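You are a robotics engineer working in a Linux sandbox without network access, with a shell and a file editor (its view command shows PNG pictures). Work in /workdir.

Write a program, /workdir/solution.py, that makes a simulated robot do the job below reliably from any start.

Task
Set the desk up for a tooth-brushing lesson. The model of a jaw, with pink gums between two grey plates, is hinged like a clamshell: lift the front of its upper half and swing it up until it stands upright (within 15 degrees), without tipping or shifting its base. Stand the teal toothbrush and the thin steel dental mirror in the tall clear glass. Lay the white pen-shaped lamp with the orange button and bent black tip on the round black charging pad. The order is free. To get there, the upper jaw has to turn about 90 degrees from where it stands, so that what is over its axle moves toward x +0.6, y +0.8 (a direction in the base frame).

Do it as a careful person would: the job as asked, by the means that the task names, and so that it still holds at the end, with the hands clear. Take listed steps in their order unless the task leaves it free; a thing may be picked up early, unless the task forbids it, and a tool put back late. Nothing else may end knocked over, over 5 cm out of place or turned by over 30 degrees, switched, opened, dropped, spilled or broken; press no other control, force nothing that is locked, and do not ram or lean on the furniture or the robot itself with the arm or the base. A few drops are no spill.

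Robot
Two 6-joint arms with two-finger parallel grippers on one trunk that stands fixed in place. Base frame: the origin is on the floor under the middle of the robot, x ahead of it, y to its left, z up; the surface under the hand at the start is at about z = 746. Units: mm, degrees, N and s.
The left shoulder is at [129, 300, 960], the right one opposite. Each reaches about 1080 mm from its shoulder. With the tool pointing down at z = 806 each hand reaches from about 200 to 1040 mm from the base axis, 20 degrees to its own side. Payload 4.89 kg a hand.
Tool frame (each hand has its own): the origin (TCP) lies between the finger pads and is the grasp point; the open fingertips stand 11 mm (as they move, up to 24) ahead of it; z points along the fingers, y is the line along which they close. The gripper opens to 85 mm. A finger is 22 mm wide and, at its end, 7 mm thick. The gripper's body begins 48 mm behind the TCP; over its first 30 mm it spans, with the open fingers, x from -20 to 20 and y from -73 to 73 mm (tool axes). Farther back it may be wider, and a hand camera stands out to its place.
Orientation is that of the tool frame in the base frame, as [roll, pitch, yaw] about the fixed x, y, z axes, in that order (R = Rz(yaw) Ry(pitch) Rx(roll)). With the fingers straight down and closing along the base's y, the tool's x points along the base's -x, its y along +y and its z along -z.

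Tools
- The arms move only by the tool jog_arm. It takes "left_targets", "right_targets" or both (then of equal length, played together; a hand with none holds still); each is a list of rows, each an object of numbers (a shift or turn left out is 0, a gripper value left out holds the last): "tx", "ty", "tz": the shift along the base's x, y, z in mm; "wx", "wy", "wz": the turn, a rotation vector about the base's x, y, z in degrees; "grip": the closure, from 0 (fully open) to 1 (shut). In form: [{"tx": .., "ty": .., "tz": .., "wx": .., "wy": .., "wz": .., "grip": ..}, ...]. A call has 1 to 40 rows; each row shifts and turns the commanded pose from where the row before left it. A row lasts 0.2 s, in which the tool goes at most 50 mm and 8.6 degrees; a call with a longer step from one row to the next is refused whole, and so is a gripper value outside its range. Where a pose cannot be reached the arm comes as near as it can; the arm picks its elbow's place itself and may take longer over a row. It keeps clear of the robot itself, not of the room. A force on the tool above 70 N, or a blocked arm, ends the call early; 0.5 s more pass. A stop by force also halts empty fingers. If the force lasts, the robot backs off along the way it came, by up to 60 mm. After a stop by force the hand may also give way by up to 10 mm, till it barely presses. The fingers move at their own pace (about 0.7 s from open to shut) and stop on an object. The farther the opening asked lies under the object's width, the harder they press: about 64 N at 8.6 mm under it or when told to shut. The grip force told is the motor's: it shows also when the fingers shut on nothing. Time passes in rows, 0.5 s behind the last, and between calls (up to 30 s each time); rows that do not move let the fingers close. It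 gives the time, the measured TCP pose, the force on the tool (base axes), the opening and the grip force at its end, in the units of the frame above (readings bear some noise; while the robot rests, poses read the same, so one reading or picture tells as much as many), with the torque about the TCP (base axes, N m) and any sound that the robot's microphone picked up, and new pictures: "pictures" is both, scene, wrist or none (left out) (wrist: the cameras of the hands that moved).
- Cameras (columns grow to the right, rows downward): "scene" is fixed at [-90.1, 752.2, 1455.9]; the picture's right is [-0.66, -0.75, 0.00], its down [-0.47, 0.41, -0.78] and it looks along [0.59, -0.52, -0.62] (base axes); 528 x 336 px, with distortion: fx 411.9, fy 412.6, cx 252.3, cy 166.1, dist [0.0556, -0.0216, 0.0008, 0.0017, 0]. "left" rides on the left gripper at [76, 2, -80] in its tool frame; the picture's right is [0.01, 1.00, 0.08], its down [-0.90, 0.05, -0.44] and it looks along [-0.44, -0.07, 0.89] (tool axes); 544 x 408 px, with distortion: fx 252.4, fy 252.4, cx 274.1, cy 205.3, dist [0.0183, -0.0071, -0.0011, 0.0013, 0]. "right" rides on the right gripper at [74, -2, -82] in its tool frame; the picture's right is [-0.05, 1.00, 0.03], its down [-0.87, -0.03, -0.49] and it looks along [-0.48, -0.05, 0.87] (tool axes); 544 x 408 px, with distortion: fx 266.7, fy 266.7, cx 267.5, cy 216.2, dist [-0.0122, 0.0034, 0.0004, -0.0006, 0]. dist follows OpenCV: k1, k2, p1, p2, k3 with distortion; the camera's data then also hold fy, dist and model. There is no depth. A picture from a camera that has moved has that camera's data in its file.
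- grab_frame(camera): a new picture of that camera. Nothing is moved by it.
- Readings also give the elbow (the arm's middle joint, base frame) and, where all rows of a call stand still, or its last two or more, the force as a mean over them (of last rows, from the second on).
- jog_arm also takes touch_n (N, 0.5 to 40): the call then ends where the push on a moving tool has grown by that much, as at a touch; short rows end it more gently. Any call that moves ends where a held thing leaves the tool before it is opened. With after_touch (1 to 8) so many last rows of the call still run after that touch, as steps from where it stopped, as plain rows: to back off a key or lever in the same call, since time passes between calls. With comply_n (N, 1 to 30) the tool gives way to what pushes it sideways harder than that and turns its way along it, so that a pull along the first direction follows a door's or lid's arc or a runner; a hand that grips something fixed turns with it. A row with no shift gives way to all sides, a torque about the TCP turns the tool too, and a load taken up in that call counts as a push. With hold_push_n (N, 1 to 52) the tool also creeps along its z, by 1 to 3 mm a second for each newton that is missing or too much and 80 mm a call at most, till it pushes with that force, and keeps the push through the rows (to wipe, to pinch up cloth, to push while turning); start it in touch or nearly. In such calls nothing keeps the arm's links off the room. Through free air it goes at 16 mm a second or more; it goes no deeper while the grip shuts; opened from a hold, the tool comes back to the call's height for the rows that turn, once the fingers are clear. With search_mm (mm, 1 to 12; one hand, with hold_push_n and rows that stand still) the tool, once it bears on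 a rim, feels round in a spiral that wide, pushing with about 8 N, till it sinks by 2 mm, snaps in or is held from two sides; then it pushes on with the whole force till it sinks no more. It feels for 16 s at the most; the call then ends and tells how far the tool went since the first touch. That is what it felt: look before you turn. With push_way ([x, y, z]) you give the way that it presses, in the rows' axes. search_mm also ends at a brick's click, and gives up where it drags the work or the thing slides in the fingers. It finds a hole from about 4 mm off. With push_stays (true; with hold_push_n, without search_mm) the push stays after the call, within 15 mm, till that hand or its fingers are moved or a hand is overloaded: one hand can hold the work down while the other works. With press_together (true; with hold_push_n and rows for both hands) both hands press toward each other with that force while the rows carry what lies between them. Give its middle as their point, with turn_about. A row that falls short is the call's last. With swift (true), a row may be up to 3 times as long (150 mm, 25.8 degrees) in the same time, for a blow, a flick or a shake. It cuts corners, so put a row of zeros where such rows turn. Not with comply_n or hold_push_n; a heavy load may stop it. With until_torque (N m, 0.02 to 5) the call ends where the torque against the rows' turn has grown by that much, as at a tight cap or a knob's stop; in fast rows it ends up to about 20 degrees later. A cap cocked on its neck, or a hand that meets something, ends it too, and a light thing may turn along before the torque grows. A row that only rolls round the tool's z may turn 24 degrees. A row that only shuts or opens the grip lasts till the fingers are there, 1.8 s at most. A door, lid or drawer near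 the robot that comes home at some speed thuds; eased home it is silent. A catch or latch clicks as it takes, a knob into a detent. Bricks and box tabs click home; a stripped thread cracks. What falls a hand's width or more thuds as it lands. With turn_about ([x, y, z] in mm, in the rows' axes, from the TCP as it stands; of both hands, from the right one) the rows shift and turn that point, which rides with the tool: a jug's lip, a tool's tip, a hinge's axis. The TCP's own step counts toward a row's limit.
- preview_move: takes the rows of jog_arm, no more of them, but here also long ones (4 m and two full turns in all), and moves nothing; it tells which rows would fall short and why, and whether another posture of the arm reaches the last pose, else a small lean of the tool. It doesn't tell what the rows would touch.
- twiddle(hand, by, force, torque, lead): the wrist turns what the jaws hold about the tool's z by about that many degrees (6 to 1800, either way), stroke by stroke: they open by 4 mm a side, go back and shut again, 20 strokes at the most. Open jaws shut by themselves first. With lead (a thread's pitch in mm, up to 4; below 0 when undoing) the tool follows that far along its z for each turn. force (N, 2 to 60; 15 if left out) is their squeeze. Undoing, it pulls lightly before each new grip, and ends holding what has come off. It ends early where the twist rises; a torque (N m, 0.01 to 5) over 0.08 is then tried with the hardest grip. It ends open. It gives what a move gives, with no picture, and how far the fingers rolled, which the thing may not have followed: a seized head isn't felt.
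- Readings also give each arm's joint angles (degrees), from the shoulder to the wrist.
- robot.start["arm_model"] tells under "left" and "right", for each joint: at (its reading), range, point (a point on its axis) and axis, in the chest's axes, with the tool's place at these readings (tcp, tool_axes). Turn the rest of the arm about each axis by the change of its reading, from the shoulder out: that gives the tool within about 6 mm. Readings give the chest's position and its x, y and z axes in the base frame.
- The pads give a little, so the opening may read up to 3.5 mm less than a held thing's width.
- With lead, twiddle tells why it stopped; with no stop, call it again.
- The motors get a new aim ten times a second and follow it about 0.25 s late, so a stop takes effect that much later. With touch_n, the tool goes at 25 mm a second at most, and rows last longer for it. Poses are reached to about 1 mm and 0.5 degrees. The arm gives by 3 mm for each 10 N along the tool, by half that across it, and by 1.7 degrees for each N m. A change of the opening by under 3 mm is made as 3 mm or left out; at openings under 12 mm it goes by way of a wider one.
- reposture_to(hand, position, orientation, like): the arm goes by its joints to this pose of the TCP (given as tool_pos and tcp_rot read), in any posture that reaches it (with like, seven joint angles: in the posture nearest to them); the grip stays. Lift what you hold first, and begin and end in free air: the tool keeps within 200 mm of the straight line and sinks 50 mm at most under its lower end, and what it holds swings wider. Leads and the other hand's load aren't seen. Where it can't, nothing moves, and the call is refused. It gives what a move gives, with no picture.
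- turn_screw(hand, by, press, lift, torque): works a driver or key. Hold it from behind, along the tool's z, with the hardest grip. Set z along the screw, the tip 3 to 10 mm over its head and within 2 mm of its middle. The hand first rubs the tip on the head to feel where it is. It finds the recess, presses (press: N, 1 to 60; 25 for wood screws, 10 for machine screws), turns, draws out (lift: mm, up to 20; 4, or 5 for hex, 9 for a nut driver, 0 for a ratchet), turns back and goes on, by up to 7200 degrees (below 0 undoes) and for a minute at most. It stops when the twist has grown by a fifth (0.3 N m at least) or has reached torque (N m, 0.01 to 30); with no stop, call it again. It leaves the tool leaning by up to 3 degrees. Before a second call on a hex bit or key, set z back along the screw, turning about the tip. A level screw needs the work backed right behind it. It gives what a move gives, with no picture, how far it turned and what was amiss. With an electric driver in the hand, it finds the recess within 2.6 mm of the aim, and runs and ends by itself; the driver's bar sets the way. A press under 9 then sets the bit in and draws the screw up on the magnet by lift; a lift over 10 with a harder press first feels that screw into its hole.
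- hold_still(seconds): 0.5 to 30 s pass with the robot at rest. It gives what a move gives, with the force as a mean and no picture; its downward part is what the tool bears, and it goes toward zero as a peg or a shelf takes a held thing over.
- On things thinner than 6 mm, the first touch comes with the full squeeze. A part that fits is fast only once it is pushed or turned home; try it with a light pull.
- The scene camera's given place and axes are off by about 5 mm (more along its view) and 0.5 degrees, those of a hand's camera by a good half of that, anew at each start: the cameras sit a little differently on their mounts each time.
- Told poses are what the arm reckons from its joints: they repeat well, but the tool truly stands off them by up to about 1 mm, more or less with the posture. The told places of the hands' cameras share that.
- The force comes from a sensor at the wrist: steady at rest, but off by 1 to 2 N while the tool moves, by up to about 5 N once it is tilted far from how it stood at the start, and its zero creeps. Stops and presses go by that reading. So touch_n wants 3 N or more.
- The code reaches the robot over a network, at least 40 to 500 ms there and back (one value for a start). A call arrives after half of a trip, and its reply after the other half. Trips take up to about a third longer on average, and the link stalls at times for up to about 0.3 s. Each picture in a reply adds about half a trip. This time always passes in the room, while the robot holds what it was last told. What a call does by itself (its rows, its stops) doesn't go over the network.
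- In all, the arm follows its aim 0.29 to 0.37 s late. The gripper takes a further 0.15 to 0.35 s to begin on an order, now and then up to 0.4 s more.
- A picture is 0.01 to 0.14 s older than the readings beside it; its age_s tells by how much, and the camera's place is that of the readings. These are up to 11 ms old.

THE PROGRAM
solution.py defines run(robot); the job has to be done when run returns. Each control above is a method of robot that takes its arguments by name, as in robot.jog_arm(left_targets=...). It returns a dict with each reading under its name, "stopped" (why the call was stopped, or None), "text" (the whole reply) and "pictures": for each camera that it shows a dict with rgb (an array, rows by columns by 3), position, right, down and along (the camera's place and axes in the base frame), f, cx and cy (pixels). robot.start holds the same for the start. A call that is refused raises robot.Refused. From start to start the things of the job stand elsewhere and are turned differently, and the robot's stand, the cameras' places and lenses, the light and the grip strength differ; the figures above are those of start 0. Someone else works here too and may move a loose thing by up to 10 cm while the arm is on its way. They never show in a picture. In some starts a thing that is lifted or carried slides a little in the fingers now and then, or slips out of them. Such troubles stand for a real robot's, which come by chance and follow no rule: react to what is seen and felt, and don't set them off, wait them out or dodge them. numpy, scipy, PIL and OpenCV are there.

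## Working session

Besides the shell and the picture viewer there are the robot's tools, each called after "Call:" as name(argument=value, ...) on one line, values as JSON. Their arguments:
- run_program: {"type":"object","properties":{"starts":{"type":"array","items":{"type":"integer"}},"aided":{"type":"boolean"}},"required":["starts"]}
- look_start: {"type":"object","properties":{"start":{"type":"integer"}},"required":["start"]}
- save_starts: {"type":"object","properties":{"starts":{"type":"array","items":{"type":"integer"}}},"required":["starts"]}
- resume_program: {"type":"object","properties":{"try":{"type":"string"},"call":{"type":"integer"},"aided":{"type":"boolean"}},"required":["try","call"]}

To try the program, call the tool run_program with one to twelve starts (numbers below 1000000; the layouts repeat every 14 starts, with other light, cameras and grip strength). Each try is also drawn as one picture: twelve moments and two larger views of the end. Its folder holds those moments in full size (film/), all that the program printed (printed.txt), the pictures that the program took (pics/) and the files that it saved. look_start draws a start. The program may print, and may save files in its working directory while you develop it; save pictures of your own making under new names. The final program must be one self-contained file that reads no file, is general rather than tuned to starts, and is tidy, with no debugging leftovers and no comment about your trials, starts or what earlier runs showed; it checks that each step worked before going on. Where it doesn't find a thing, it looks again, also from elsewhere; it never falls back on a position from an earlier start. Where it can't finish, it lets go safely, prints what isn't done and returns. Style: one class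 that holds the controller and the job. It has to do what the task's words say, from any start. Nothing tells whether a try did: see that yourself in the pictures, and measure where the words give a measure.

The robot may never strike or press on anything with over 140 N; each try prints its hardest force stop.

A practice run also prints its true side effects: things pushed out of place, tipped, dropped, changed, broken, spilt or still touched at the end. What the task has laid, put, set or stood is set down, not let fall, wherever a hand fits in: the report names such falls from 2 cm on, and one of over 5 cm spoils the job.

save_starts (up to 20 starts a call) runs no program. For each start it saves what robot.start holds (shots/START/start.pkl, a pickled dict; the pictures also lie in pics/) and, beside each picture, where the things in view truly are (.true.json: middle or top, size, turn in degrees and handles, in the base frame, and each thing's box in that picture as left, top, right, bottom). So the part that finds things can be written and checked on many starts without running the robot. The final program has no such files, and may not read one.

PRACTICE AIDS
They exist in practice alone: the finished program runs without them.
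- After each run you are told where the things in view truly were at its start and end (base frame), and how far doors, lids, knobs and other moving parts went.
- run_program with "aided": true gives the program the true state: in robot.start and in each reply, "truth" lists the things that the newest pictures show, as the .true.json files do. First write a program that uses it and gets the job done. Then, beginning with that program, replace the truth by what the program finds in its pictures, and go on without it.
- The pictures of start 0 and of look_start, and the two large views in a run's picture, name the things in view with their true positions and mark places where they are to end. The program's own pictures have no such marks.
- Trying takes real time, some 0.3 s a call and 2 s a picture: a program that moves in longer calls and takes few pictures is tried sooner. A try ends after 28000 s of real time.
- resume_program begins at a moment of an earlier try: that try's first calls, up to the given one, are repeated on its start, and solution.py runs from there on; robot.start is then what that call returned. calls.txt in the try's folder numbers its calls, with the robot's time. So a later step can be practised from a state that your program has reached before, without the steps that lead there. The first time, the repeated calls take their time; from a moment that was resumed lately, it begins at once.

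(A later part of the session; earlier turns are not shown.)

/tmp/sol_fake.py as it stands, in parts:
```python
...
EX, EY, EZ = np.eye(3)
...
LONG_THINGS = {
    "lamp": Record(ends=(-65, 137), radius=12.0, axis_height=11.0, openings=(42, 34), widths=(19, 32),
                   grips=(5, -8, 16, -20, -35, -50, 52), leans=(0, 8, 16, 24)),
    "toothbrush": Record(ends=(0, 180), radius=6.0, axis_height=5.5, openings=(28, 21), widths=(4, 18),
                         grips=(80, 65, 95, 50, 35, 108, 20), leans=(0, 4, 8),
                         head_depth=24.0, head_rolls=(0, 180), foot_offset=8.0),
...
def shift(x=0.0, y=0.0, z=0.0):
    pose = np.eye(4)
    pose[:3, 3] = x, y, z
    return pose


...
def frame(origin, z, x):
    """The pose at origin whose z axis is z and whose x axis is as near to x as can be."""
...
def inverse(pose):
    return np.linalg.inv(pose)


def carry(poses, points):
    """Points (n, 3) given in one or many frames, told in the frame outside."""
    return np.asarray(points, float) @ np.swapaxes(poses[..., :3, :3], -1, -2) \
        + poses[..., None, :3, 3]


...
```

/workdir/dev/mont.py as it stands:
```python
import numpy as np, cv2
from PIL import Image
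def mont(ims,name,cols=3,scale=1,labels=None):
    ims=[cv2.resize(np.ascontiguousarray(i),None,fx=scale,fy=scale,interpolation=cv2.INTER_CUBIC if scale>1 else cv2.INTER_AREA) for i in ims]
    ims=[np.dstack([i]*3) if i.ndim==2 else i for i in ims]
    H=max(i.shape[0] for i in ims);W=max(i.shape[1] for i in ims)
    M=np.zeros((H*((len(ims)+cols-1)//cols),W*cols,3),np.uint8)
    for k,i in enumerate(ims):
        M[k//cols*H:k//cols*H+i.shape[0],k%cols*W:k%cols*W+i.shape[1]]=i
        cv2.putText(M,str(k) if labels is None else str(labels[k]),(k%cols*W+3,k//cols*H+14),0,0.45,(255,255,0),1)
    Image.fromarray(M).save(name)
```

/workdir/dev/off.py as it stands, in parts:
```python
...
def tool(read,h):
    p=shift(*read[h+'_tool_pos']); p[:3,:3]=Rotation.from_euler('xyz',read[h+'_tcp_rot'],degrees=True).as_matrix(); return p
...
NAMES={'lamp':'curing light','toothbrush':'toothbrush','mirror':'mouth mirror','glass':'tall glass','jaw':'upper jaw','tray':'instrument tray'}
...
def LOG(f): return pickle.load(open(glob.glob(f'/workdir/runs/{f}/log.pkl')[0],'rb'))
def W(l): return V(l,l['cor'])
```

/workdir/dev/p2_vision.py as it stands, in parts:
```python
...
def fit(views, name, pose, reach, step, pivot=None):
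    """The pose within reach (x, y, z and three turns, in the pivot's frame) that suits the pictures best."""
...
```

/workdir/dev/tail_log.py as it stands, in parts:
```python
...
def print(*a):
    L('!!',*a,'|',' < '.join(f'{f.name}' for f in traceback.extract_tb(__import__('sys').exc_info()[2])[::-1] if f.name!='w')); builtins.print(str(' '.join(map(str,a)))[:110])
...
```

```bash
cd /workdir; sed -n 381,720p dev/p3_job.py
```

```text
        return hand

    def set_down(self, hand, places):
        """Lays what a hand holds down at the best of some places (cost, pose), feeling for the ground."""
        load = self.loads[hand]
        options = [Record(cost=cost, hand=hand, place=place,
                          poses=np.array([shift(z=32) @ place, place]) @ inverse(load.pose)) for cost, place in places]
        lifted = self.rank(options, 40, 3, opening=self.opening(hand) + 16, ignore=("pad", "desk"))
        plan = self.approach([plan for plan in lifted[:150] if self.room(hand, plan.poses[:1])[0] > 22])
        self.check_load(hand)
        if not self.feel(hand, shift(z=6) @ plan.poses[1], 2.5):
            self.feel(hand, shift(z=-10) @ plan.poses[1])
        self.check_load(hand)
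        self.places[load.name] = flat_pose(*plan.place[:3, 3], yaw_of(plan.place))
        self.let_go(hand, self.opening(hand) + 16, shift(z=60) @ self.pose(hand))

    def lamp_on_pad(self):
        weight = carry(self.places["lamp"], [18 * EX])[0]
        return np.linalg.norm((weight - self.places["pad"][:3, 3])[:2]) < 30

    def lay_lamp(self):
        hand = self.holder_of("lamp") or self.pick("lamp")
        now = yaw_of(self.pose(hand) @ self.loads[hand].pose)
        on_pad = shift(-18, 0, PAD_HEIGHT + LONG_THINGS["lamp"].axis_height)
        self.set_down(hand, [(0.1 * abs(spin), flat_pose(*self.places["pad"][:3, 3], now + spin) @ on_pad)
                             for spin in range(-180, 180, 15)])
        views = self.locate("lamp")
        if settle(views, "pad", self.places["pad"]).score < LOOKS["pad"].enough:
            self.locate("pad")
        if not self.lamp_on_pad():
            raise RuntimeError("the lamp does not lie on the pad")

    # ------------------------------------------------------------ the jaw

    def measure_jaw(self):
        """Finds where the jaw stands and how far it is open."""
        views, angles = self.locate("jaw"), np.arange(97.0)
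        scores = agreement(views, "upper jaw", np.array([self.places["jaw"] @ turn(EY, a) for a in angles]))
        if scores.max() < LOOKS["upper jaw"].enough:
            raise RuntimeError("the upper jaw is not to be seen")
        angle = angles[np.argmax(scores)]
        self.jaw_angle = angle if angle > 2 else 0.0

    def arc(self, hold, goal, count):
        """The poses of a tool that holds the upper jaw while this swings to an angle."""
        angles = np.linspace(self.jaw_angle, goal, count)
        return np.array([self.places["jaw"] @ turn(EY, angle) @ hold for angle in angles])

    def plan_swing(self):
        """Ways to take the front of the upper plate by its sides and swing it upright, or else half way.
        Held so, the plate cannot turn in the fingers, and a stiff hinge does not drag the base along."""
        goals = [UPRIGHT] + [UPRIGHT / 2] * int(self.jaw_angle < UPRIGHT / 4)
        options = []
        for goal, slant, flip in product(goals, range(0, 101, 4), (0, 180)):
            hold = shift(*PLATE_FRONT) @ turn(EY, 180 - slant) @ flat_pose(0, 0, -8, flip)
            clear = shift(*CLEAR_OF_PLATE) @ hold
            (before, after), arc = self.arc(clear, goal, 2), self.arc(hold, goal, 10)
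            poses = np.array([before, *arc, after])
            cost = 30 * poses[:, 2, 2].max() + UPRIGHT - goal
            options += [Record(cost=cost + 0.01 * np.linalg.norm(before[:3, 3] - self.pose(hand)[:3, 3]),
                               hand=hand, poses=poses, hold=hold, goal=goal)
                        for hand in HANDS if np.abs(np.diff(posture(self.arms[hand], poses).roll)).max() < 60]
        return self.rank(options, 20, 2, opening=PLATE_OPENING, ignore=("jaw",))

    def swing_jaw(self):
        plan = self.approach(self.plan_swing())
        hand, (before, take) = plan.hand, plan.poses[:2]
        if not self.jaw_angle:
            self.confirm("jaw", [self.snap(hand)])
        self.set_fingers(hand, PLATE_OPENING)
        if not self.feel(hand, take, 4.0, 4.0):
            self.move(hand, take)
            self.set_fingers(hand, 0)
        if abs(self.opening(hand) - PLATE_WIDTH) > 5:
            self.let_go(hand, PLATE_OPENING, before)
            raise RuntimeError("the fingers missed the upper jaw")
        self.jog(hand, rows_of(self.arc(plan.hold, plan.goal, 37)) + [REST], touch_n=30.0)
        self.jaw_angle += gap_between(take, self.pose(hand))[1]
        self.let_go(hand, PLATE_OPENING, self.pose(hand) @ inverse(take) @ before)

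    def open_jaw(self):
        self.measure_jaw()
        while self.jaw_angle < UPRIGHT - 8:
            before = self.jaw_angle
            self.swing_jaw()
            self.measure_jaw()
            if self.jaw_angle < before + 4:
                raise RuntimeError(f"the jaw stays open by only {self.jaw_angle:.0f} degrees")

    # ------------------------------------------------------------ the mirror and the toothbrush

    def measure_load(self, hand, next_poses=None):
        """Finds how a rod sits in the fingers, with the other hand looking from the side. Returns the views."""
        load, tool = self.loads[hand], self.pose(hand)
        name, rod = "held " + load.name, tool @ load.pose
        target = carry(rod, [(30 if load.by_head else 85) * EX])[0]
        ways = [unit(way * tool[:3, 1] + 0.35 * EZ) for way in (1, -1)]
        side = self.look(target, 210, ways, hands=[OTHER[hand]], clear_of=next_poses)
        views = [side, self.snap(hand)]
        self.check_load(hand)
        found = fit([side], name, rod, (12, 0, 12, 0, 24, 0), (3, 0, 3, 0, 1.5, 0), pivot=tool @ shift(z=16))
        if not load.by_head:
            found = fit([side], name, found.pose, (80, 0, 0, 0, 0, 0), 1.5)
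        found = fit(views, name, found.pose, (1, 1, 1, 6 * load.by_head, 1, 0), 1.2, pivot=tool @ shift(z=16))
        if found.score < LOOKS[name].enough:
            raise RuntimeError(f"the {load.name} is not to be seen in the fingers")
        load.pose = inverse(tool) @ found.pose
        return views

    def head_holds(self, hand, name):
        """Tool poses, in a rod's frame, in which a hand holds its head and can reach into the glass with it."""
        thing = LONG_THINGS[name]
        head = frame((thing.ends[1] - thing.head_depth + 6) * EX, -EX, EZ)
        for pitches in ((0,), (20, -20)):
            holds = [head @ turn(EZ, roll) @ turn(EY, pitch) @ shift(z=6 - FINGERTIP)
                     for roll, pitch in product(thing.head_rolls, pitches)]
            holds = [hold for hold in holds
                     if self.plan_insertion(hand, Record(name=name, pose=inverse(shift(25) @ hold)))]
            if holds:
                return holds
        return []

    def side_holds(self, giver):
        """Tool poses, in a held rod's frame, that hold its handle beside the giver's fingers."""
        taken = carry(inverse(self.loads[giver].pose), [(FINGERTIP - 4) * EZ])[0, 0]
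        along = taken + 48 if taken < 55 else min(taken - 42, 65)
        return [shift(along) @ turn(EX, around) @ flat_pose(0, 0, -12, flip)
                for around, flip in product((0, 90, 180, 270), (0, 180))]

    def free_space(self, spots):
        """How far these points are from the things on the desk and from its edge, seen from above."""
        local = carry(inverse(self.desk), spots)
        below = spots - np.outer(local[:, 2] - 10, EZ)
        return np.min([local[:, 0] - DESK_FRONT]
                      + [distance_to(obstacle, below) for obstacle in self.obstacles(("desk",))], axis=0)

    def plan_handover(self, giver, holds):
        """Places where the giver can hold its rod out, each with the hold that the other hand takes there."""
        taker, load = OTHER[giver], self.loads[giver]
        middle = np.mean(LONG_THINGS[load.name].ends)
        toward = unit(self.arms[taker].base - self.arms[giver].base)
        attitudes = []
        for around, tilt, roll in product(both_signs(0, 25, 50), (45, 60, 30, 80), (0, 90, 180, 270)):
            tool = turn(EZ, around) @ frame((0, 0, 0), -EZ, toward) @ turn(EY, tilt) @ turn(EZ, roll)
            tool = shift(*-carry(tool @ load.pose, [middle * EX])[0]) @ tool
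            for hold in holds:
                pointing = (tool @ load.pose @ hold)[:3, 2]
                if pointing[2] < 0.2 and pointing @ toward < -0.2:
                    cost = 0.1 * abs(around) + 20 * (pointing[2] + 1) ** 2 + 20 * (tool[2, 2] + 1) ** 2
                    attitudes.append(Record(cost=cost, tool=tool, hold=hold))
        local = np.array(list(product(range(-440, 161, 60), range(0, 701, 70), (130, 190, 260, 340))))
        spots = carry(self.desk, local)
        spot_costs = 0.3 * np.maximum(DESK_FRONT + 140 - local[:, 0], 0) + 0.1 * local[:, 2] \
            + 0.2 * np.maximum(100 - self.free_space(spots), 0) + 8 * self.setbacks * self.chance.random(len(spots)) \
            + 0.02 * np.linalg.norm(spots - self.pose(giver)[:3, 3], axis=1)
        costs = spot_costs[:, None] + [attitude.cost for attitude in attitudes]
        order, plans, fingers = np.argsort(costs, axis=None), [], gripper_balls(HANDOVER_OPENING)
        for first in range(0, len(order), 400):
            pairs = list(zip(*np.unravel_index(order[first:first + 400], costs.shape)))
            gives = np.array([shift(*spots[i]) @ attitudes[k].tool for i, k in pairs])
            takes = gives @ load.pose @ np.array([attitudes[k].hold for _, k in pairs])
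            good = np.arange(len(pairs))
            for hand, poses in ((taker, takes), (giver, gives), (giver, gives @ shift(z=-70)),
                                *((taker, takes @ turn(axis, tilt) @ shift(z=back))
                                  for axis, tilt, back in product((EX, EY), (8, -8), (10, -60)))):
                good = good[self.room(hand, poses[good]) > 30]
            plans += [Record(hand=giver, poses=gives[[i]], hold=attitudes[pairs[i][1]].hold) for i in good
                      if least_gaps(arm_balls(self.arms[giver], gives[[i]], fingers),
                                    arm_balls(self.arms[taker], takes[[i]], fingers))[0] > 12]
            if len(plans) >= 8:
                break
        return plans

    def hand_over(self, giver, by_head):
        """Passes a rod to the other hand, which takes it by the head or across the handle."""
        taker, load = OTHER[giver], self.loads[giver]
        holds = self.head_holds(taker, load.name) if by_head else self.side_holds(giver)
        hold = self.approach(self.plan_handover(giver, holds)).hold
        self.measure_load(giver)
        take = self.pose(giver) @ load.pose @ hold
        self.set_fingers(taker, HANDOVER_OPENING)
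        self.approach(self.rank([Record(cost=0, hand=taker, poses=np.array([take @ shift(z=-60), take]))], 30, 10))
        if not self.feel(taker, take, 5.0, 5.0):
            self.move(taker, take)
            self.set_fingers(taker, 0)
        if not self.holds(taker, load.name):
            self.let_go(taker, HANDOVER_OPENING, take @ shift(z=-60))
            raise RuntimeError(f"the {taker} hand missed the {load.name}")
        self.loads[taker] = Record(name=load.name, pose=inverse(hold), by_head=by_head)
        self.let_go(giver, HANDOVER_OPENING, self.pose(giver) @ shift(z=-70))
        self.check_load(taker)
        return taker

    def way_into_glass(self, load, side, around, lean):
        """Tool poses that bring a rod's foot in over the rim and down to the bottom, leaning to one side."""
        glass, offset = self.places["glass"][:3, 3], LONG_THINGS[load.name].foot_offset * side
        upright = turn(EZ, around) @ turn(EY, -90) @ inverse(load.pose)
        return np.array([shift(*glass + 0.5 * offset + (GLASS_HEIGHT + 28) * EZ) @ lean @ upright,
                         shift(*glass + 0.5 * offset + (GLASS_HEIGHT - 20) * EZ) @ lean @ upright,
                         shift(*glass + offset + (GLASS_HEIGHT - 70) * EZ) @ upright,
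                         shift(*glass + offset + GLASS_FLOOR * EZ) @ turn(np.cross(EZ, side), 4) @ upright])

    def plan_insertion(self, hand, load):
        """Ways into the glass, best those that show the fingers' sides to the other hand's camera."""
        leans = [(0, np.eye(4))] + [(degrees, turn(turn(EZ, way)[:3, 0], degrees))
                                    for degrees, way in product((7, 14), range(0, 360, 45))]
        to_other = unit((self.arms[OTHER[hand]].base - self.places["glass"][:3, 3]) * (1, 1, 0))
        options = []
        for veer, around, (degrees, lean) in product(both_signs(0, 45), range(0, 360, 20), leans):
            side = turn(EZ, veer)[:3, :3] @ self.free_side()
            poses = self.way_into_glass(load, side, around, lean)
            rolls = posture(self.arms[hand], np.array([self.pose(hand), poses[0]])).roll
            cost = 0.3 * abs(veer) + 2 * degrees + 0.03 * abs(rolls[1] - rolls[0]) + 20 * abs(poses[0, :3, 0] @ to_other)
            options.append(Record(cost=cost, hand=hand, poses=poses, side=side, around=around, lean=lean))
        return self.rank(options, 35, 8, opening=20, ignore=("glass", "desk", "capsule", "pad", "tray", *LONG_THINGS))

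    def free_side(self):
        """The side of the glass for the next rod: across from the first, which leans toward the jaw."""
        if self.in_glass:
            return -next(iter(self.in_glass.values()))
        return unit((self.places.get("jaw", self.desk) - self.places["glass"])[:3, 3] * (1, 1, 0))

    def lower_into_glass(self, hand):
        load = self.loads[hand]
        plan = self.approach(self.plan_insertion(hand, load))
        self.places["glass"] = self.confirm("glass", self.measure_load(hand, plan.poses))
        self.places["glass"][2, 3] = self.desk[2, 3]
        way = self.way_into_glass(load, plan.side, plan.around, plan.lean)
        self.approach([Record(hand=hand, poses=way)])
        self.move(hand, way[0])
        if not any(self.feel(hand, goal, 4.0, 4.0) for goal in (way[1], way[2], shift(z=10) @ way[3])):
            self.feel(hand, shift(z=-15) @ way[3])
        self.check_load(hand)
        if not -0.7 * GLASS_FLOOR < self.pose(hand)[2, 3] - way[3, 2, 3] < 12:
            for goal in way[::-1]:
                if goal[2, 3] > self.pose(hand)[2, 3]:
                    self.move(hand, goal)
            raise RuntimeError(f"the {load.name} did not come to stand on the bottom of the glass")
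        self.in_glass[load.name] = plan.side
        self.let_go(hand, self.opening(hand) + 9, shift(z=60) @ self.pose(hand))

    def stands_in_glass(self, name):
        """Looks whether a rod is in the glass, and notes which way it leans.
        It has to show more plainly if it was not felt to reach the bottom."""
        views, look = self.locate("glass"), "standing " + name
        glass = self.places["glass"]
        views.append(self.look(glass[:3, 3] + 100 * EZ, 240, [EZ + 0.8 * way * glass[:3, 0] for way in (1, -1)]))
        poses = np.array([glass @ flat_pose(0, 0, GLASS_FLOOR, way) @ turn(EY, lean - 90) @ turn(EX, roll)
                          for way, lean, roll in product(range(0, 360, 5), range(4, 15), range(0, 360, 40))])
        guess = poses[np.argmax(agreement(views, look, poses, 1.5))]
        found = fit(views, look, guess, (2, 2, 2, 10, 9, 9), (2, 2, 2, 10, 3, 3), pivot=guess @ shift(135))
        if found.score < LOOKS[look].enough * (1 if name in self.in_glass else 1.25):
            return False
        self.in_glass[name] = unit((carry(found.pose, [135 * EX])[0] - glass[:3, 3]) * (1, 1, 0))
        return True

    def stand(self, name):
        hand = self.holder_of(name)
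        if self.setbacks and hand:
            self.locate("glass")
        elif self.setbacks and name not in self.places and self.stands_in_glass(name):
            return
        hand = hand or self.pick(name)
        self.in_glass.pop(name, None)
        if not self.loads[hand].by_head:
            if not self.head_holds(OTHER[hand], name):
                hand = self.hand_over(hand, by_head=False)
            hand = self.hand_over(hand, by_head=True)
        self.lower_into_glass(hand)
        if not self.stands_in_glass(name):
            raise RuntimeError(f"the {name} is not to be seen in the glass")

    # ------------------------------------------------------------ the whole job

    def recover(self):
        """After a setback: notes what has left the fingers, and frees and opens the empty hands."""
        for hand, load in self.loads.items():
            if load and not self.holds(hand, load.name):
                fallen = self.pose(hand) @ load.pose
                self.places[load.name] = flat_pose(*fallen[:2, 3], self.level_of(load.name)[2, 3], yaw_of(fallen))
                self.loads[hand] = None
            if not self.loads[hand] and self.opening(hand) < FULL_OPENING - 10:
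                self.let_go(hand, self.opening(hand) + 12, self.pose(hand) @ shift(z=-40))

    def attempt(self, step, tries):
        """Runs a step till it works, and tells whether it did."""
        for self.setbacks in range(tries):
            try:
                self.recover()
                step()
                return True
            except (RuntimeError, self.robot.Refused) as trouble:
                print("Setback:", trouble)
        return False

    def put_away(self):
        """Lays whatever is still held on a free part of the desk, as flat as the hand allows."""
        spots = carry(self.desk, list(product(range(-60, 181, 40), range(100, 701, 40), [0])))
        spots = spots[np.argsort(-self.free_space(spots))[:25]]
        for hand, load in self.loads.items():
            if load:
                thing = LONG_THINGS[load.name]
                self.set_down(hand, [(order + 2 * tilt, flat_pose(*spot, yaw) @ shift(-np.mean(thing.ends), 0, thing.radius)
                                      @ turn(EY, -tilt)) for (order, spot), yaw, tilt
                                     in product(enumerate(spots), range(0, 360, 30), (25, 40, 60) if load.by_head else (0,))])

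    def jaw_first(self):
        """Whether an open jaw is less in the way of the rods than the filled glass is in the way of the jaw."""
        if not {"jaw", "toothbrush"} <= set(self.places):
            return True
        costs = []
        for angle, in_glass in ((UPRIGHT, {}), (0.0, {"toothbrush": -self.free_side()})):
            self.jaw_angle, self.in_glass = angle, {}
            picks = self.plan_pick("toothbrush")
            self.jaw_angle, self.in_glass = 0.0, in_glass
            costs.append(sum(plans[0].cost if plans else 1000 for plans in (picks, self.plan_swing())))
        self.in_glass = {}
        return costs[0] <= costs[1] + 2

    def work(self):
        if not self.attempt(self.survey, 5):
            print("Not done: the whole job, as the desk and its things were not found.")
            return
        steps = [("laying the lamp on its pad", self.lay_lamp),
                 ("standing the mirror in the glass", lambda: self.stand("mirror")),
                 ("standing the toothbrush in the glass", lambda: self.stand("toothbrush"))]
        steps.insert(1 if self.jaw_first() else 3, ("opening the jaw", self.open_jaw))
        for words, step in steps:
            if not self.attempt(step, 7):
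                print("Not done:", words)
                self.attempt(self.put_away, 3)
        self.attempt(lambda: [self.park(hand) for hand in HANDS], 2)


def run(robot):
    Lesson(robot).work()
```

```bash
cd /workdir; cat dev/tail_log.py; cat dev/rep.sh; cat dev/fake.py; cat dev/off.py; cat dev/ed.py; cat dev/t11.py; ls runs | tr '\n' ' '
```

```text
# ================= development logging =================
import pickle, time, traceback, builtins, functools
np.set_printoptions(suppress=True,precision=1,linewidth=200)
_out=open('dev.txt','w')
def L(*a): builtins.print(*a,file=_out,flush=True)
def print(*a):
    L('!!',*a,'|',' < '.join(f'{f.name}' for f in traceback.extract_tb(__import__('sys').exc_info()[2])[::-1] if f.name!='w')); builtins.print(str(' '.join(map(str,a)))[:110])
NAMES={'lamp':'curing light','toothbrush':'toothbrush','mirror':'mouth mirror','glass':'tall glass','jaw':'upper jaw','tray':'instrument tray','pad':'charging pad_top'}
def _true(T,name):
    t=T[NAMES[name]]
    if name=='pad': return flat_pose(*t['top'][:2],t['top'][2]-11.5,t['yaw']+90)
    if name=='tray': return flat_pose(*t['centre'][:2],t['foot_top_z'][0],t['yaw'])
    if name=='glass': return shift(*t['centre'][:2],t['centre'][2]-70)
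    if name=='jaw': return flat_pose(*t['pivot'],np.degrees(np.arctan2(t['axis'][1],t['axis'][0]))-90)
    th=LONG_THINGS[name]
    return flat_pose(*t['centre'][:2],t['foot_top_z'][0]+th.axis_height,t['yaw'])@shift(-np.mean(th.ends),4 if name=='lamp' else 0)
def _err(T,name,pose):
    if NAMES[name] not in T: return pose[:3,3]
    m=shift(*LOOKS[name].middle); d=inverse(_true(T,name)@m)@pose@m; return np.r_[d[:3,3],0 if name=='glass' else yaw_of(d)]
class Spy:
    def __init__(s, robot):
        s.r=robot; s.start={k:v for k,v in robot.start.items() if k!='truth'}; s.Refused=robot.Refused; s.T={}; s.log=[]; s.last=robot.start; s.n=0; s.job=None; s.seen={}; s.held=set(); s.upd(robot.start); s.fits=[]
    def upd(s,r):
        s.fresh=[]
        for t in r.get('truth',[]) or []:
            k=t['name']+('_top' if 'top' in t else '')
            if k in s.T and 'centre' in t and k not in ('cement capsule','curing light button','upper jaw') and np.linalg.norm(np.subtract(t['centre'],s.T[k]['centre']))>2.9 and k not in s.held: L(f'   MOVED {k} {s.T[k]["centre"]} {s.T[k].get("yaw")} -> {t["centre"]} {t.get("yaw")} tilt {t.get("tilt")} calls {s.seen[k]}..{s.n}')
            s.T[k]=t; s.fresh.append(k); s.seen[k]=s.n; s.held.discard(k)
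        if s.job: s.held|={NAMES[l.name] for l in s.job.loads.values() if l}
    def grab_frame(s,camera):
        r=s.r.grab_frame(camera=camera); s.n+=1; s.upd(r); j=s.job
        tag='/'.join(f.name for f in traceback.extract_stack() if hasattr(Lesson,f.name) and f.name not in('work','attempt','snap','look'))
        s.log.append(dict(tag=tag,cam=camera,n=s.n,pic=r['pictures'][camera],T=dict(s.T),fresh=s.fresh,read={k:v for k,v in s.last.items() if k not in('pictures','truth','text','arm_model')},
            loads={h:(l.name,l.pose.copy()) for h,l in j.loads.items() if l}, places={k:v.copy() for k,v in j.places.items()},cor=dict(j.corrections),desk=j.desk))
        return r
    def preview_move(s,**k):
        r=s.r.preview_move(**k); s.n+=1
        if 'every row is in reach' not in r['text']: L('   preview:',r['text'][:110])
        return r
    def jog_arm(s,**k):
        r=s.r.jog_arm(**k); s.n+=1; s.last=r; s.held|={NAMES[l.name] for l in s.job.loads.values() if l}
        h='left' if 'left_targets' in k else 'right'; rows=k[h+'_targets']; snd=[l for l in r['text'].split('\n') if 'sound' in l or 'heard' in l or 'out of reach' in l]
        if r['stopped'] or 0<rows[0].get('grip',0) or snd:
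            L(f"   [{s.n}] t={r['time']} {h} ask={85*(1-rows[0].get('grip',np.nan)):.0f} w={r[h+'_grip_width']} gf={r[h+'_gripper_force']} pos={r[h+'_tool_pos']} F={r[h+'_contact_force']} {(r['stopped'] or '')[:130]}",snd or '')
        return r
    def __getattr__(s,a): return getattr(s.r,a)
def _wrap(name,after):
    f=getattr(Lesson,name)
    def w(s,*a,**k):
        s.robot.fits=[] if name!='locate' else s.robot.fits; r=None
        try: r=f(s,*a,**k); return r
        finally:
            try: L(f'[{s.robot.n}] t={s.robot.last["time"]} p{len(s.robot.log)-1}',name,*after(s,r,*a,**k))
            except Exception as e: L('log error',name,repr(e))
    setattr(Lesson,name,w)
def _best(s,n=None): return [(k,round(max(v for a,v in s.robot.fits if a==k),2)) for k in dict(s.robot.fits)]
def _load(s,r,hand,*a,**k):
    l=s.loads[hand]; P=s.pose(hand); c=carry(l.pose,[np.mean(LONG_THINGS[l.name].ends)*EX])[0]; t=s.robot.T.get(NAMES[l.name])
    return l.name,hand,[round(v,2) for a,v in s.robot.fits],'axis',l.pose[:3,0]*57.3,'centre',c,'err',t and c-carry(inverse(P),[t['centre']])[0]
_wrap('survey',lambda s,r:[f'\n    {n} {_err(s.robot.T,n,p)}' for n,p in s.places.items()]+[_best(s),len(s.capsules),s.robot.support])
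_wrap('inspect',lambda s,r,n,*a,**k:(n,bool(r),_best(s),n in s.places and _err(s.robot.T,n,s.places[n])))
_wrap('confirm',lambda s,r,n,v:(n,_best(s),r is not None and _err(s.robot.T,n,r)))
_wrap('measure_jaw',lambda s,r:(round(s.jaw_angle,1),s.robot.T.get('upper jaw',{}).get('now'),_best(s)))
_wrap('measure_load',_load)
_wrap('stands_in_glass',lambda s,r,n:(n,r,_best(s)))
for _n in('pick','hand_over','lower_into_glass','open_jaw','lay_lamp'): _wrap(_n,lambda s,r,*a,**k:('ended',r,'cpu',round(time.process_time())))
_wig=Lesson.way_into_glass
def wig(s,*a): s.lastway=_wig(s,*a); return s.lastway
Lesson.way_into_glass=wig
_lg=Lesson.let_go
def lg(s,hand,*a):
    l=s.loads[hand]
    if l and l.by_head: L('DEPTH',l.name,round(s.pose(hand)[2,3]-s.lastway[3,2,3],1))
    _lg(s,hand,*a)
Lesson.let_go=lg
def run(robot):
    global fit, calibrate
    spy=Spy(robot); spy.job=Lesson(spy); f0,c0=fit,calibrate; spy.support=None
    def fit(views,name,*a,**k):
        r=f0(views,name,*a,**k); spy.fits.append((name,float(r.score))); return r
    def calibrate(*a):
        r=c0(*a); spy.support=r.support; return r
    try: spy.job.work()
    except Exception: L(traceback.format_exc()); builtins.print('CRASH')
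    finally:
        L('END t',spy.last['time'],'cpu',round(time.process_time()),'pics',len(spy.log)); pickle.dump(spy.log,open('log.pkl','wb'))
#!/bin/sh
# brief report of a batch
for d in $(ls -d /workdir/runs/$1_* | sort -t t -k3 -n); do echo "== $(basename $d) $(grep END $d/dev.txt) previews $(grep -c preview $d/dev.txt)"; grep -E '!!|MOVED|Traceback|sound|heard|out of reach|passed its limit|blocked|left the|leaves' $d/dev.txt | cut -c1-${2:-190} | uniq -c | head -${3:-12}; done
import pickle, time, sys, json, traceback, glob
sys.path.insert(0,'/workdir/dev')
src=''.join(open(f'/workdir/dev/{n}.py').read() for n in ('p1_geo','p2_vision','p3_job'))
open('/tmp/sol_fake.py','w').write(src); exec(compile(src,'/tmp/sol_fake.py','exec'))
from summ import truth
np.set_printoptions(suppress=True,precision=1,linewidth=200)
NAMES={'lamp':'curing light','toothbrush':'toothbrush','mirror':'mouth mirror','glass':'tall glass','jaw':'upper jaw','tray':'instrument tray'}
def true(T,name):
    if name=='pad': p=T['charging pad_top']; return flat_pose(*p['top'][:2],p['top'][2]-11.5,p['yaw']+90)
    t=T[NAMES[name]]
    if name=='tray': return flat_pose(*t['centre'][:2],t['foot_top_z'][0],t['yaw'])
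    if name=='glass': return shift(*t['centre'][:2],t['centre'][2]-70)
    if name=='jaw': return flat_pose(*t['pivot'],np.degrees(np.arctan2(t['axis'][1],t['axis'][0]))-90)
    th=LONG_THINGS[name]
    return flat_pose(*t['centre'][:2],t['foot_top_z'][0]+th.axis_height,t['yaw'])@shift(-np.mean(th.ends),4 if name=='lamp' else 0)
def world(s):
    T=truth(s)
    for f in glob.glob(f'/workdir/runs/00[46]_start{s}/log.pkl'):
        c=f'/workdir/dev/cache/T{s}.pkl'
        if not glob.glob(c): pickle.dump(pickle.load(open(f,'rb'))[8]['T'],open(c,'wb'))
        for k,v in pickle.load(open(c,'rb')).items(): T.setdefault(k,v)
    W={n:true(T,n) for n in list(NAMES)+['pad'] if n=='pad' or NAMES[n] in T}
    return W,[np.array(v['centre']) for k,v in T.items() if k.startswith('cement capsule[')]
class Fake:
    class Refused(Exception): pass
    def __init__(s,st,jitter=0,seed=0):
        s.start=pickle.load(open(f'/workdir/shots/{st}/start.pkl','rb')); s.W,s.caps=world(st); s.angle=0; s.t=0; s.held={}; s.pics=0; s.previews=0; s.trace=[]
        s.P={}; s.w={h:85. for h in HANDS}; s.st=st
        for h in HANDS:
            p=shift(*s.start[h+'_tool_pos']); p[:3,:3]=Rotation.from_euler('xyz',s.start[h+'_tcp_rot'],degrees=True).as_matrix(); s.P[h]=p
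        if jitter:
            rng=np.random.default_rng(seed*100+st); n=rng.choice(['lamp','toothbrush','glass','jaw','mirror']); D=s.W['pad']
            for _ in range(500):
                d=rng.uniform(20,100); a=rng.uniform(0,7); p=shift(d*np.cos(a),d*np.sin(a))@s.W[n]@turn(EZ,rng.uniform(-15,15))
                if n in LONG_THINGS: b=rod_balls(n,p)
                elif n=='glass': b=np.array([[*p[:3,3]+10*EZ,30]])
                else: b=np.column_stack([carry(p,[(x,y,-40) for x in(-83,-40,0) for y in (-33,0,33)]),np.full(9,10)])
                obs=[o for k,q in s.W.items() if k!=n for o in blocks_of(k,q,0,{})]+[block(D,*c) for k,c in KEEP_OUT.items() if k!='desk']+[block(shift(*c),(0,0,-7),(0,0,7),14) for c in s.caps]
                ins=np.all(np.abs(carry(inverse(s.W['tray']),b[:,:3])[:,:2])<TRAY_HALF,axis=1)
                if min((distance_to(o,b[:,:3])-b[:,3]).min() for o in obs)>6 and carry(inverse(D),b[:,:3])[:,0].min()>DESK_FRONT+10 and (ins.all() if n=='mirror' else not ins.any()):
                    s.W[n]=p; s.trace.append(f'{n}+{d:.0f}'); break
    def read(s,stopped=None):
        r=dict(stopped=stopped,text='',time=s.t)
        for h in HANDS:
            r[h+'_tool_pos']=s.P[h][:3,3].copy(); r[h+'_tcp_rot']=Rotation.from_matrix(s.P[h][:3,:3]).as_euler('xyz',degrees=True); r[h+'_grip_width']=s.w[h]; r[h+'_contact_force']=[0,0,0]
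        return r
    def preview_move(s,**k): s.previews+=1; s.t+=.4; return dict(text='every row is in reach')
    def grab_frame(s,camera): s.pics+=1; s.t+=.5; return dict(pictures={camera:None})
    def jog_arm(s,touch_n=None,**k):
        h='left' if 'left_targets' in k else 'right'; rows=k[h+'_targets']; assert 1<=len(rows)<=40; s.t+=.9
        for r in rows:
            t=np.array([r.get(a,0) for a in('tx','ty','tz')]); w=np.array([r.get(a,0) for a in('wx','wy','wz')])
            assert np.linalg.norm(t)<=50 and np.linalg.norm(w)<=8.6,(t,w)
            s.t+=max(.2,np.linalg.norm(t)/25 if touch_n else 0)
            P=s.P[h]=s.P[h].copy(); P[:3,3]+=t; P[:3,:3]=Rotation.from_rotvec(w,degrees=True).as_matrix()@P[:3,:3]
            if h in s.held:
                n,rel=s.held[h]
                if n=='jaw': q=inverse(s.W['jaw'])@P@rel; s.angle=np.degrees(np.arctan2(q[0,2],q[0,0]))
                else: s.W[n]=P@rel
            if 'grip' in r:
                s.t+=.6; want=85*(1-r['grip']); s.w[h]=want; s.held.pop(h,None)
                for n,th in LONG_THINGS.items():
                    if want<2*th.radius and np.linalg.norm(carry(inverse(P),rod_balls(n,s.W[n])[:,:3])-(0,0,14),axis=1).min()<13:
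                        s.w[h]=2*th.radius; s.held[h]=(n,inverse(P)@s.W[n]); s.trace.append(f'{h[0].upper()}:{n[:4]}@{inverse(s.held[h][1])[0,3]:.0f}/{np.degrees(np.arccos(min(1,-P[2,2]))):.0f}')
                U=s.W['jaw']@turn(EY,s.angle)
                if want<21 and np.linalg.norm(carry(inverse(P)@U,[PLATE_FRONT])[0]-(0,0,8))<5: s.w[h]=59; s.held[h]=('jaw',inverse(P)@U); s.trace.append(f'{h[0].upper()}:jaw/{np.degrees(np.arccos(min(1,-P[2,2]))):.0f}')
            if touch_n and t[2]<0:
                pts=carry(P,[(x,y*(s.w[h]/2+7),24) for x in(-11,11) for y in(-1,1)]); low=pts[np.argmin(pts[:,2])]
                if low[2]<s.floor(low): return s.read('touch')
                if h in s.held and s.held[h][0]!='jaw':
                    if any(b[2]-b[3]<s.floor(b[:3]) for b in rod_balls(s.held[h][0],s.W[s.held[h][0]])): return s.read('touch')
        return s.read()
    def floor(s,p):
        z=s.W['pad'][2,3]
        if np.linalg.norm((p-s.W['pad'][:3,3])[:2])<83: return z+11.5
        if np.linalg.norm((p-s.W['glass'][:3,3])[:2])<26: return z+9.5
        if np.all(np.abs(carry(inverse(s.W['tray']),[p])[0,:2])<TRAY_HALF): return z+4
        return z
F=None
def _t(name):
    n=name.split()[-1]
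    if name=='upper jaw': return Record(pose=F.W['jaw']@turn(EY,F.angle),score=.9)
    return Record(pose=F.W[n].copy(),score=.9)
def make_view(*a): return None
def fit(views,name,pose,*a,**k):
    r=_t(name)
    if gap_between(r.pose,pose)[0]>80: return Record(pose=pose,score=0)
    return r
def find(views,name,*a,**k): return [_t(name)]
def agreement(views,name,poses,b=0): return np.zeros(len(poses)) if b else np.array([.9-gap_between(p,_t(name).pose)[1]/200 for p in poses])
def find_pad(*a): return _t('pad')
def desk_frame(*a): return F.W['pad'].copy()
def find_capsules(*a): return F.caps
def calibrate(views,desk): return Record(desk=F.W['pad'].copy(),corrections={},support=999)
def go(st,jitter=0,seed=0):
    global F
    F=Fake(st,jitter,seed); t=time.process_time(); F.job=Lesson(F)
    try: F.job.work()
    except Exception: print(traceback.format_exc()[-900:])
    print(f'== {st}/{seed} sim {F.t:.0f} cpu {time.process_time()-t:.0f} pics {F.pics} jaw {F.angle:.0f}',*F.trace,flush=True)
if __name__=='__main__':
    j=int(sys.argv[1])
    for st in map(int,sys.argv[2:]): go(st,j>0,j)
import pickle, time, glob, sys
exec(open('/workdir/dev/p1_geo.py').read()+open('/workdir/dev/p2_vision.py').read())
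from mont import mont
np.set_printoptions(suppress=True,precision=1,linewidth=200)
ARMS={'left':Record(base=np.array([60,420,960.]),side=-1),'right':Record(base=np.array([60,-420,960.]),side=1)}
def tool(read,h):
    p=shift(*read[h+'_tool_pos']); p[:3,:3]=Rotation.from_euler('xyz',read[h+'_tcp_rot'],degrees=True).as_matrix(); return p
def balls(read):
    out=[]
    for h in HANDS:
        m,r=arm_balls(ARMS[h],tool(read,h)[None],gripper_balls(read[h+'_grip_width'])); out.append(np.column_stack([m[0],r]))
    return np.vstack(out)
def V(l,cor=None):
    v=make_view(l['cam'],l['pic'],(cor or {}).get(l['cam'],np.eye(4)),balls(l['read'])); v.l=l; return v
def rgb(v,mask=False): return np.clip((np.exp(v.colour)-10)*(0.5+0.5*v.clear[...,None] if mask else 1),0,255).astype(np.uint8)
def draw(v,items,mask=False):
    im=rgb(v,mask)
    for name,pose in items:
        o=LOOKS[name].outline; p=carry(pose,o[:,:3]); t=o[:,3:6]@pose[:3,:3].T
        for x,y in project(v,p+o[:,6:7]*unit(np.cross(p-v.pose[:3,3],t))):
            if 0<=x<im.shape[1]-1 and 0<=y<im.shape[0]-1: im[int(y+.5),int(x+.5)]=(0,255,255)
    return im
NAMES={'lamp':'curing light','toothbrush':'toothbrush','mirror':'mouth mirror','glass':'tall glass','jaw':'upper jaw','tray':'instrument tray'}
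def true(T,name):
    if name=='pad': p=T['charging pad_top']; return flat_pose(*p['top'][:2],p['top'][2]-11.5,p['yaw']+90)
    t=T[NAMES[name]]
    if name=='tray': return flat_pose(*t['centre'][:2],t['foot_top_z'][0],t['yaw'])
    if name=='glass': return shift(*t['centre'][:2],t['centre'][2]-70)
    if name=='jaw': return flat_pose(*t['pivot'],np.degrees(np.arctan2(t['axis'][1],t['axis'][0]))-90)
    th=LONG_THINGS[name]
    return flat_pose(*t['centre'][:2],t['foot_top_z'][0]+th.axis_height,t['yaw'])@shift(-np.mean(th.ends),4 if name=='lamp' else 0)
def err(name,pose,tr):
    m=shift(*LOOKS[name].outline[:,:3].mean(0)); d=inverse(tr@m)@pose@m; return np.r_[d[:3,3],0 if name=='glass' else yaw_of(d)]
def load(f):
    f=glob.glob(f'/workdir/runs/{f}/log.pkl')[0]; L=pickle.load(open(f,'rb'))
    return L,pickle.load(open('/workdir/dev/cache/'+f.split('/')[-2]+'_cal.pkl','rb'))
def crop(v,items,centre,mm=110,size=400,dots=True):
    c=project(v,centre); r=mm*v.lens[0,0]/np.linalg.norm(centre-v.pose[:3,3]); s=size/(2*r)
    M=np.array([[s,0,size/2-s*c[0]],[0,s,size/2-s*c[1]]]); im=cv2.warpAffine(rgb(v),M,(size,size),flags=cv2.INTER_CUBIC)
    im=np.clip(im*(200/max(np.percentile(im,97),30)),0,255).astype(np.uint8)
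    for name,pose in items if dots else ():
        o=LOOKS[name].outline; p=carry(pose,o[:,:3]); t=o[:,3:6]@pose[:3,:3].T
        for x,y in project(v,p+o[:,6:7]*unit(np.cross(p-v.pose[:3,3],t)))*s+M[:,2]:
            if 0<=x<size and 0<=y<size: cv2.circle(im,(int(x+.5),int(y+.5)),1,(0,255,255),-1)
    return im
RUNS=['003_start0','004_start1','004_start2','004_start4','004_start8','004_start11','004_start12']
def loadt(f):
    L,c=load(f); return L,pickle.load(open(f'/workdir/dev/cache/{f}_true.pkl','rb'))
def tune(name,make,x0,steps,data,rounds=3,refit=None):
    """data: list of [views,pose]"""
    x=np.array(x0,float)
    def sc(x,blur):
        LOOKS[name].outline=make(*x); return np.mean([agreement(vs,name,p[None],blur)[0] for vs,p in data])
    for r in range(rounds):
        blur=1.5 if r==0 else 0
        for it in range(3):
            for i in range(len(x)):
                c=x[i]+steps[i]*np.arange(-4,5)/(1+r); s=[sc(np.r_[x[:i],a,x[i+1:]],blur) for a in c]; x[i]=c[np.argmax(s)]
        print(x,round(sc(x,0),3))
        if refit:
            for d in data: d[1]=fit(d[0],name,d[1],*refit).pose
    return x
def LOG(f): return pickle.load(open(glob.glob(f'/workdir/runs/{f}/log.pkl')[0],'rb'))
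def W(l): return V(l,l['cor'])
def rep(s,a,b):
    assert s.count(a)==1,(s.count(a),a); return s.replace(a,b)
def between(s,a,b,new):
    i=s.index(a); k=s.index(b,i); return s[:i]+new+s[k:]
from off import *
def dat(name,tags=None):
    data=[]
    for f in RUNS:
        L,c=loadt(f); ls=[l for l in L if l['tag'] in('locate '+name,)][:1]
        if not ls: continue
        p=true(ls[0]['T'],name); ls+=[l for l in L if l['tag'] in('survey','locate jaw','locate glass','confirm '+name) and np.allclose(true(l['T'],name),p) and NAMES[name] in l['fresh'] and np.linalg.norm(np.array(l['pic']['position'])-p[:3,3])<380]
        vs=[V(l,c.corrections) for l in ls]; data.append([vs,fit(vs,name,p,*R).pose])
    return data
R=((1,1,0,0,0,1),(1,1,0,0,0,1))
def T(name,label,*a):
    print(name,label); o=LOOKS[name].outline; tune(name,*a,d,rounds=2); LOOKS[name].outline=o
d=dat('toothbrush')
T('toothbrush','handle',lambda z,r:tube((6,0,z),(114,0,z),r,24,1),(0,6.3),[.3]*2)
T('toothbrush','neck',lambda z,r:tube((124,0,z),(150,0,z),r,9,1),(-2,3),[.3]*2)
T('toothbrush','butt',lambda x,b:butt(x,3,5,1,0,b),(2,2),[.5]*2)
T('toothbrush','shoulder',lambda x:butt(x,-4.5,2,1),(120,),[.5])
T('toothbrush','head',lambda z,r:tube((158,0,z),(177,0,z),r,9,1),(0,6),[.5]*2)
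T('toothbrush','bristle top',lambda a,b,w,z:plate((a,b),w,z,3),(156,178,5,9.5),[.5]*4)
d=dat('lamp')
T('lamp','body',lambda w,z,r:np.vstack([line((-56,-w,z),(56,-w,z),22,1,r),line((56,w,z),(-56,w,z),22,1,r)]),(2,0,10.5),[.4]*3)
T('lamp','rear',lambda x,b:butt(x,6,5,1,0,b),(-60,5),[.5]*2)
T('lamp','front',lambda x,b:butt(x,-6,5,1,0,b),(60,5),[.5]*2)
T('lamp','button',lambda x,z,r:ring((x,0,z),r,14,-1),(35,13,6.3),[.4]*3)
T('lamp','tip',lambda y,z,r:tube((70,y,z),(112,y,z),r,9,-1),(0,0,4),[.4]*3)
d=dat('mirror')
T('mirror','handle',lambda z,r:tube((2,0,z),(106,0,z),r,24,1),(0,3.3),[.2]*2)
T('mirror','disc',lambda x,z,r:ring((x,0,z),r,28,1),(139.5,1,10),[.3]*3)
T('mirror','butt',lambda x,b:butt(x,2,5,1,0,b),(1,1),[.4]*2)
d=dat('jaw')
def gum(x,a,b,z):
    t=np.radians(np.linspace(100,260,24)); return np.column_stack([x+a*np.cos(t),b*np.sin(t),z+0*t,unit(np.column_stack([-a*np.sin(t),b*np.cos(t),0*t])),np.tile((0,-1,1),(24,1))])
T('jaw','gum',gum,(-30,50,37,-37),[1]*4)
T('jaw','gum end',lambda x,y:np.vstack([line((x,-y,-36),(x,-y,-28),4,0),line((x,y,-36),(x,y,-28),4,0),line((x,-y,-12),(x,-y,-4),4,0),line((x,y,-12),(x,y,-4),4,0)]),(-30,36),[1]*2)
002_start0 003_start0 004_start1 004_start11 004_start12 004_start2 004_start4 004_start8 005_start0 006_start0 006_start10 006_start6 006_start7 006_start9 007_start0 007_start9 008_start9 009_start15 009_start16 009_start17 009_start18 009_start19 009_start22 009_start25 009_start26 009_start27 
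```

```bash
cd /workdir/dev; export OMP_NUM_THREADS=1; cat > t12.py <<'EOF'
from off import *
def old(side,own,name,rod,T,by_head):
    f=fit([side], name, rod, (12, 0, 12, 0, 24, 0), (3, 0, 3, 0, 1.5, 0), pivot=T @ shift(z=16))
    return fit([side,own], name, f.pose, (1, 1, 1, 6 * by_head, 1, 0), 1.2, pivot=T @ shift(z=16))
def new(side,own,name,rod,T,by_head):
    f=fit([side], name, rod, (12, 0, 12, 0, 24, 0), (3, 0, 3, 0, 1.5, 0), pivot=T @ shift(z=16))
    if not by_head: f=fit([side], name, f.pose, (80, 0, 0, 0, 0, 0), 1.5)
    return fit([side,own], name, f.pose, (1, 1, 1, 6 * by_head, 1, 0), 1.2, pivot=T @ shift(z=16))
def wide(side,own,name,rod,T,by_head):
    piv=frame(carry(T,[16*EZ])[0],np.cross(rod[:3,0],T[:3,1]),rod[:3,0])
    f=fit([side], name, rod, (12 if by_head else 48, 0, 12, 0, 24, 0), (3, 0, 3, 0, 1.5, 0), pivot=piv)
    return fit([side,own], name, f.pose, (1, 1, 1, 6 * by_head, 1, 0), 1.2, pivot=T @ shift(z=16))
for f in sys.argv[1:]:
    L=LOG(f)
    idx=[i for i,l in enumerate(L) if l['tag'].endswith('measure_load') and 'hand_over' in l['tag']][::2]
    for i in idx:
        a,b=L[i],L[i+1]; h=b['cam']; n,rel=b['loads'][h]; T=tool(b['read'],h); side,own=W(a),W(b)
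        t=b['T'][NAMES[n]]; out=f'{f} {i} {n[:4]}'
        for off in (0,35):
          for g in (old,new,wide)[bool(off):]:
            t0=time.process_time(); r=g(side,own,'held '+n,T@rel@shift(off),T,False)
            e=carry(inverse(r.pose),[t['centre']])[0]-(np.mean(LONG_THINGS[n].ends),0,0)
            out+=f' | {g.__name__}{off} {r.score:.2f} {e[0]:.0f},{np.hypot(*e[1:]):.0f}'
        print(out,f'{time.process_time()-t0:.1f}s',flush=True)
EOF
(python t12.py 006_start0 009_start19 009_start22 009_start18 009_start15 009_start16 009_start17 > /tmp/a.txt &  python t12.py 006_start10 006_start6 006_start7 008_start9 009_start25 009_start26 009_start27 > /tmp/b.txt; wait); cat /tmp/a.txt /tmp/b.txt
```

```text
006_start0 34 mirr | old0 0.43 9,1 | new0 0.43 9,1 | wide0 0.43 9,1 | new35 0.26 37,2 | wide35 0.43 9,1 0.2s
006_start0 44 toot | old0 0.51 3,1 | new0 0.51 3,1 | wide0 0.51 3,1 | new35 0.51 3,1 | wide35 0.51 3,1 0.2s
009_start19 53 mirr | old0 0.36 13,1 | new0 0.36 13,1 | wide0 0.36 13,1 | new35 0.39 0,1 | wide35 0.36 13,1 0.2s
009_start19 63 toot | old0 0.60 -1,2 | new0 0.60 -1,2 | wide0 0.60 -1,2 | new35 0.60 -1,2 | wide35 0.60 -1,2 0.2s
009_start22 25 mirr | old0 0.48 1,1 | new0 0.41 21,2 | wide0 0.40 20,2 | new35 0.43 1,1 | wide35 0.48 1,1 0.2s
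009_start22 35 toot | old0 0.54 5,3 | new0 0.54 5,3 | wide0 0.54 5,3 | new35 0.50 -5,3 | wide35 0.54 5,3 0.2s
009_start18 28 mirr | old0 0.48 1,1 | new0 0.48 1,1 | wide0 0.48 1,1 | new35 0.36 -19,1 | wide35 0.48 1,1 0.2s
009_start18 30 mirr | old0 0.42 3,1 | new0 0.42 3,1 | wide0 0.42 3,1 | new35 0.31 -115,1 | wide35 0.42 3,1 0.2s
009_start18 42 toot | old0 0.62 1,2 | new0 0.62 1,2 | wide0 0.62 1,2 | new35 0.62 1,2 | wide35 0.62 1,2 0.2s
009_start18 44 toot | old0 0.48 2,1 | new0 0.45 -34,1 | wide0 0.45 -34,1 | new35 0.45 -34,1 | wide35 0.45 -34,1 0.2s
009_start15 25 mirr | old0 0.47 2,1 | new0 0.47 2,1 | wide0 0.47 2,1 | new35 0.44 2,1 | wide35 0.47 2,1 0.2s
009_start15 35 toot | old0 0.59 1,2 | new0 0.59 1,2 | wide0 0.59 1,2 | new35 0.59 1,2 | wide35 0.59 1,2 0.2s
009_start16 25 mirr | old0 0.38 -1,1 | new0 0.38 -1,1 | wide0 0.38 -1,1 | new35 0.16 -42,1 | wide35 0.38 -2,1 0.2s
009_start16 35 toot | old0 0.64 -2,1 | new0 0.66 -0,1 | wide0 0.66 -0,1 | new35 0.66 -0,1 | wide35 0.66 0,1 0.2s
009_start17 25 mirr | old0 0.50 2,0 | new0 0.50 2,0 | wide0 0.50 2,0 | new35 0.49 1,1 | wide35 0.53 2,1 0.2s
009_start17 35 toot | old0 0.55 2,2 | new0 0.55 2,2 | wide0 0.54 2,2 | new35 0.54 2,2 | wide35 0.54 2,2 0.2s
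006_start10 34 mirr | old0 0.48 2,0 | new0 0.48 3,0 | wide0 0.48 3,0 | new35 0.45 0,1 | wide35 0.48 2,0 0.3s
006_start10 44 toot | old0 0.66 0,3 | new0 0.66 0,3 | wide0 0.66 0,3 | new35 0.66 0,3 | wide35 0.66 0,3 0.2s
006_start6 31 mirr | old0 0.42 3,0 | new0 0.42 3,0 | wide0 0.42 3,0 | new35 0.47 1,1 | wide35 0.47 1,1 0.2s
006_start6 41 toot | old0 0.61 0,2 | new0 0.61 0,2 | wide0 0.61 0,2 | new35 0.61 0,2 | wide35 0.61 0,2 0.2s
006_start7 34 mirr | old0 0.48 3,1 | new0 0.48 3,1 | wide0 0.48 3,1 | new35 0.33 -5,1 | wide35 0.48 3,1 0.2s
006_start7 81 toot | old0 0.55 2,2 | new0 0.55 2,2 | wide0 0.55 2,2 | new35 0.55 2,2 | wide35 0.54 5,2 0.2s
009_start25 25 mirr | old0 0.51 1,2 | new0 0.51 1,2 | wide0 0.51 1,2 | new35 0.49 2,3 | wide35 0.51 1,2 0.2s
009_start25 35 toot | old0 0.68 -0,2 | new0 0.68 -0,2 | wide0 0.68 -0,2 | new35 0.68 -0,2 | wide35 0.68 -0,2 0.2s
009_start26 20 mirr | old0 0.39 2,1 | new0 0.39 2,1 | wide0 0.33 9,1 | new35 0.18 -44,6 | wide35 0.39 2,1 0.2s
009_start26 30 toot | old0 0.55 0,3 | new0 0.55 0,3 | wide0 0.55 0,3 | new35 0.54 -0,3 | wide35 0.55 0,3 0.2s
009_start27 30 mirr | old0 0.45 1,2 | new0 0.45 1,2 | wide0 0.45 1,2 | new35 0.45 -2,2 | wide35 0.45 2,2 0.2s
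009_start27 40 toot | old0 0.62 0,0 | new0 0.62 0,0 | wide0 0.62 0,0 | new35 0.62 0,1 | wide35 0.62 0,1 0.2s
```

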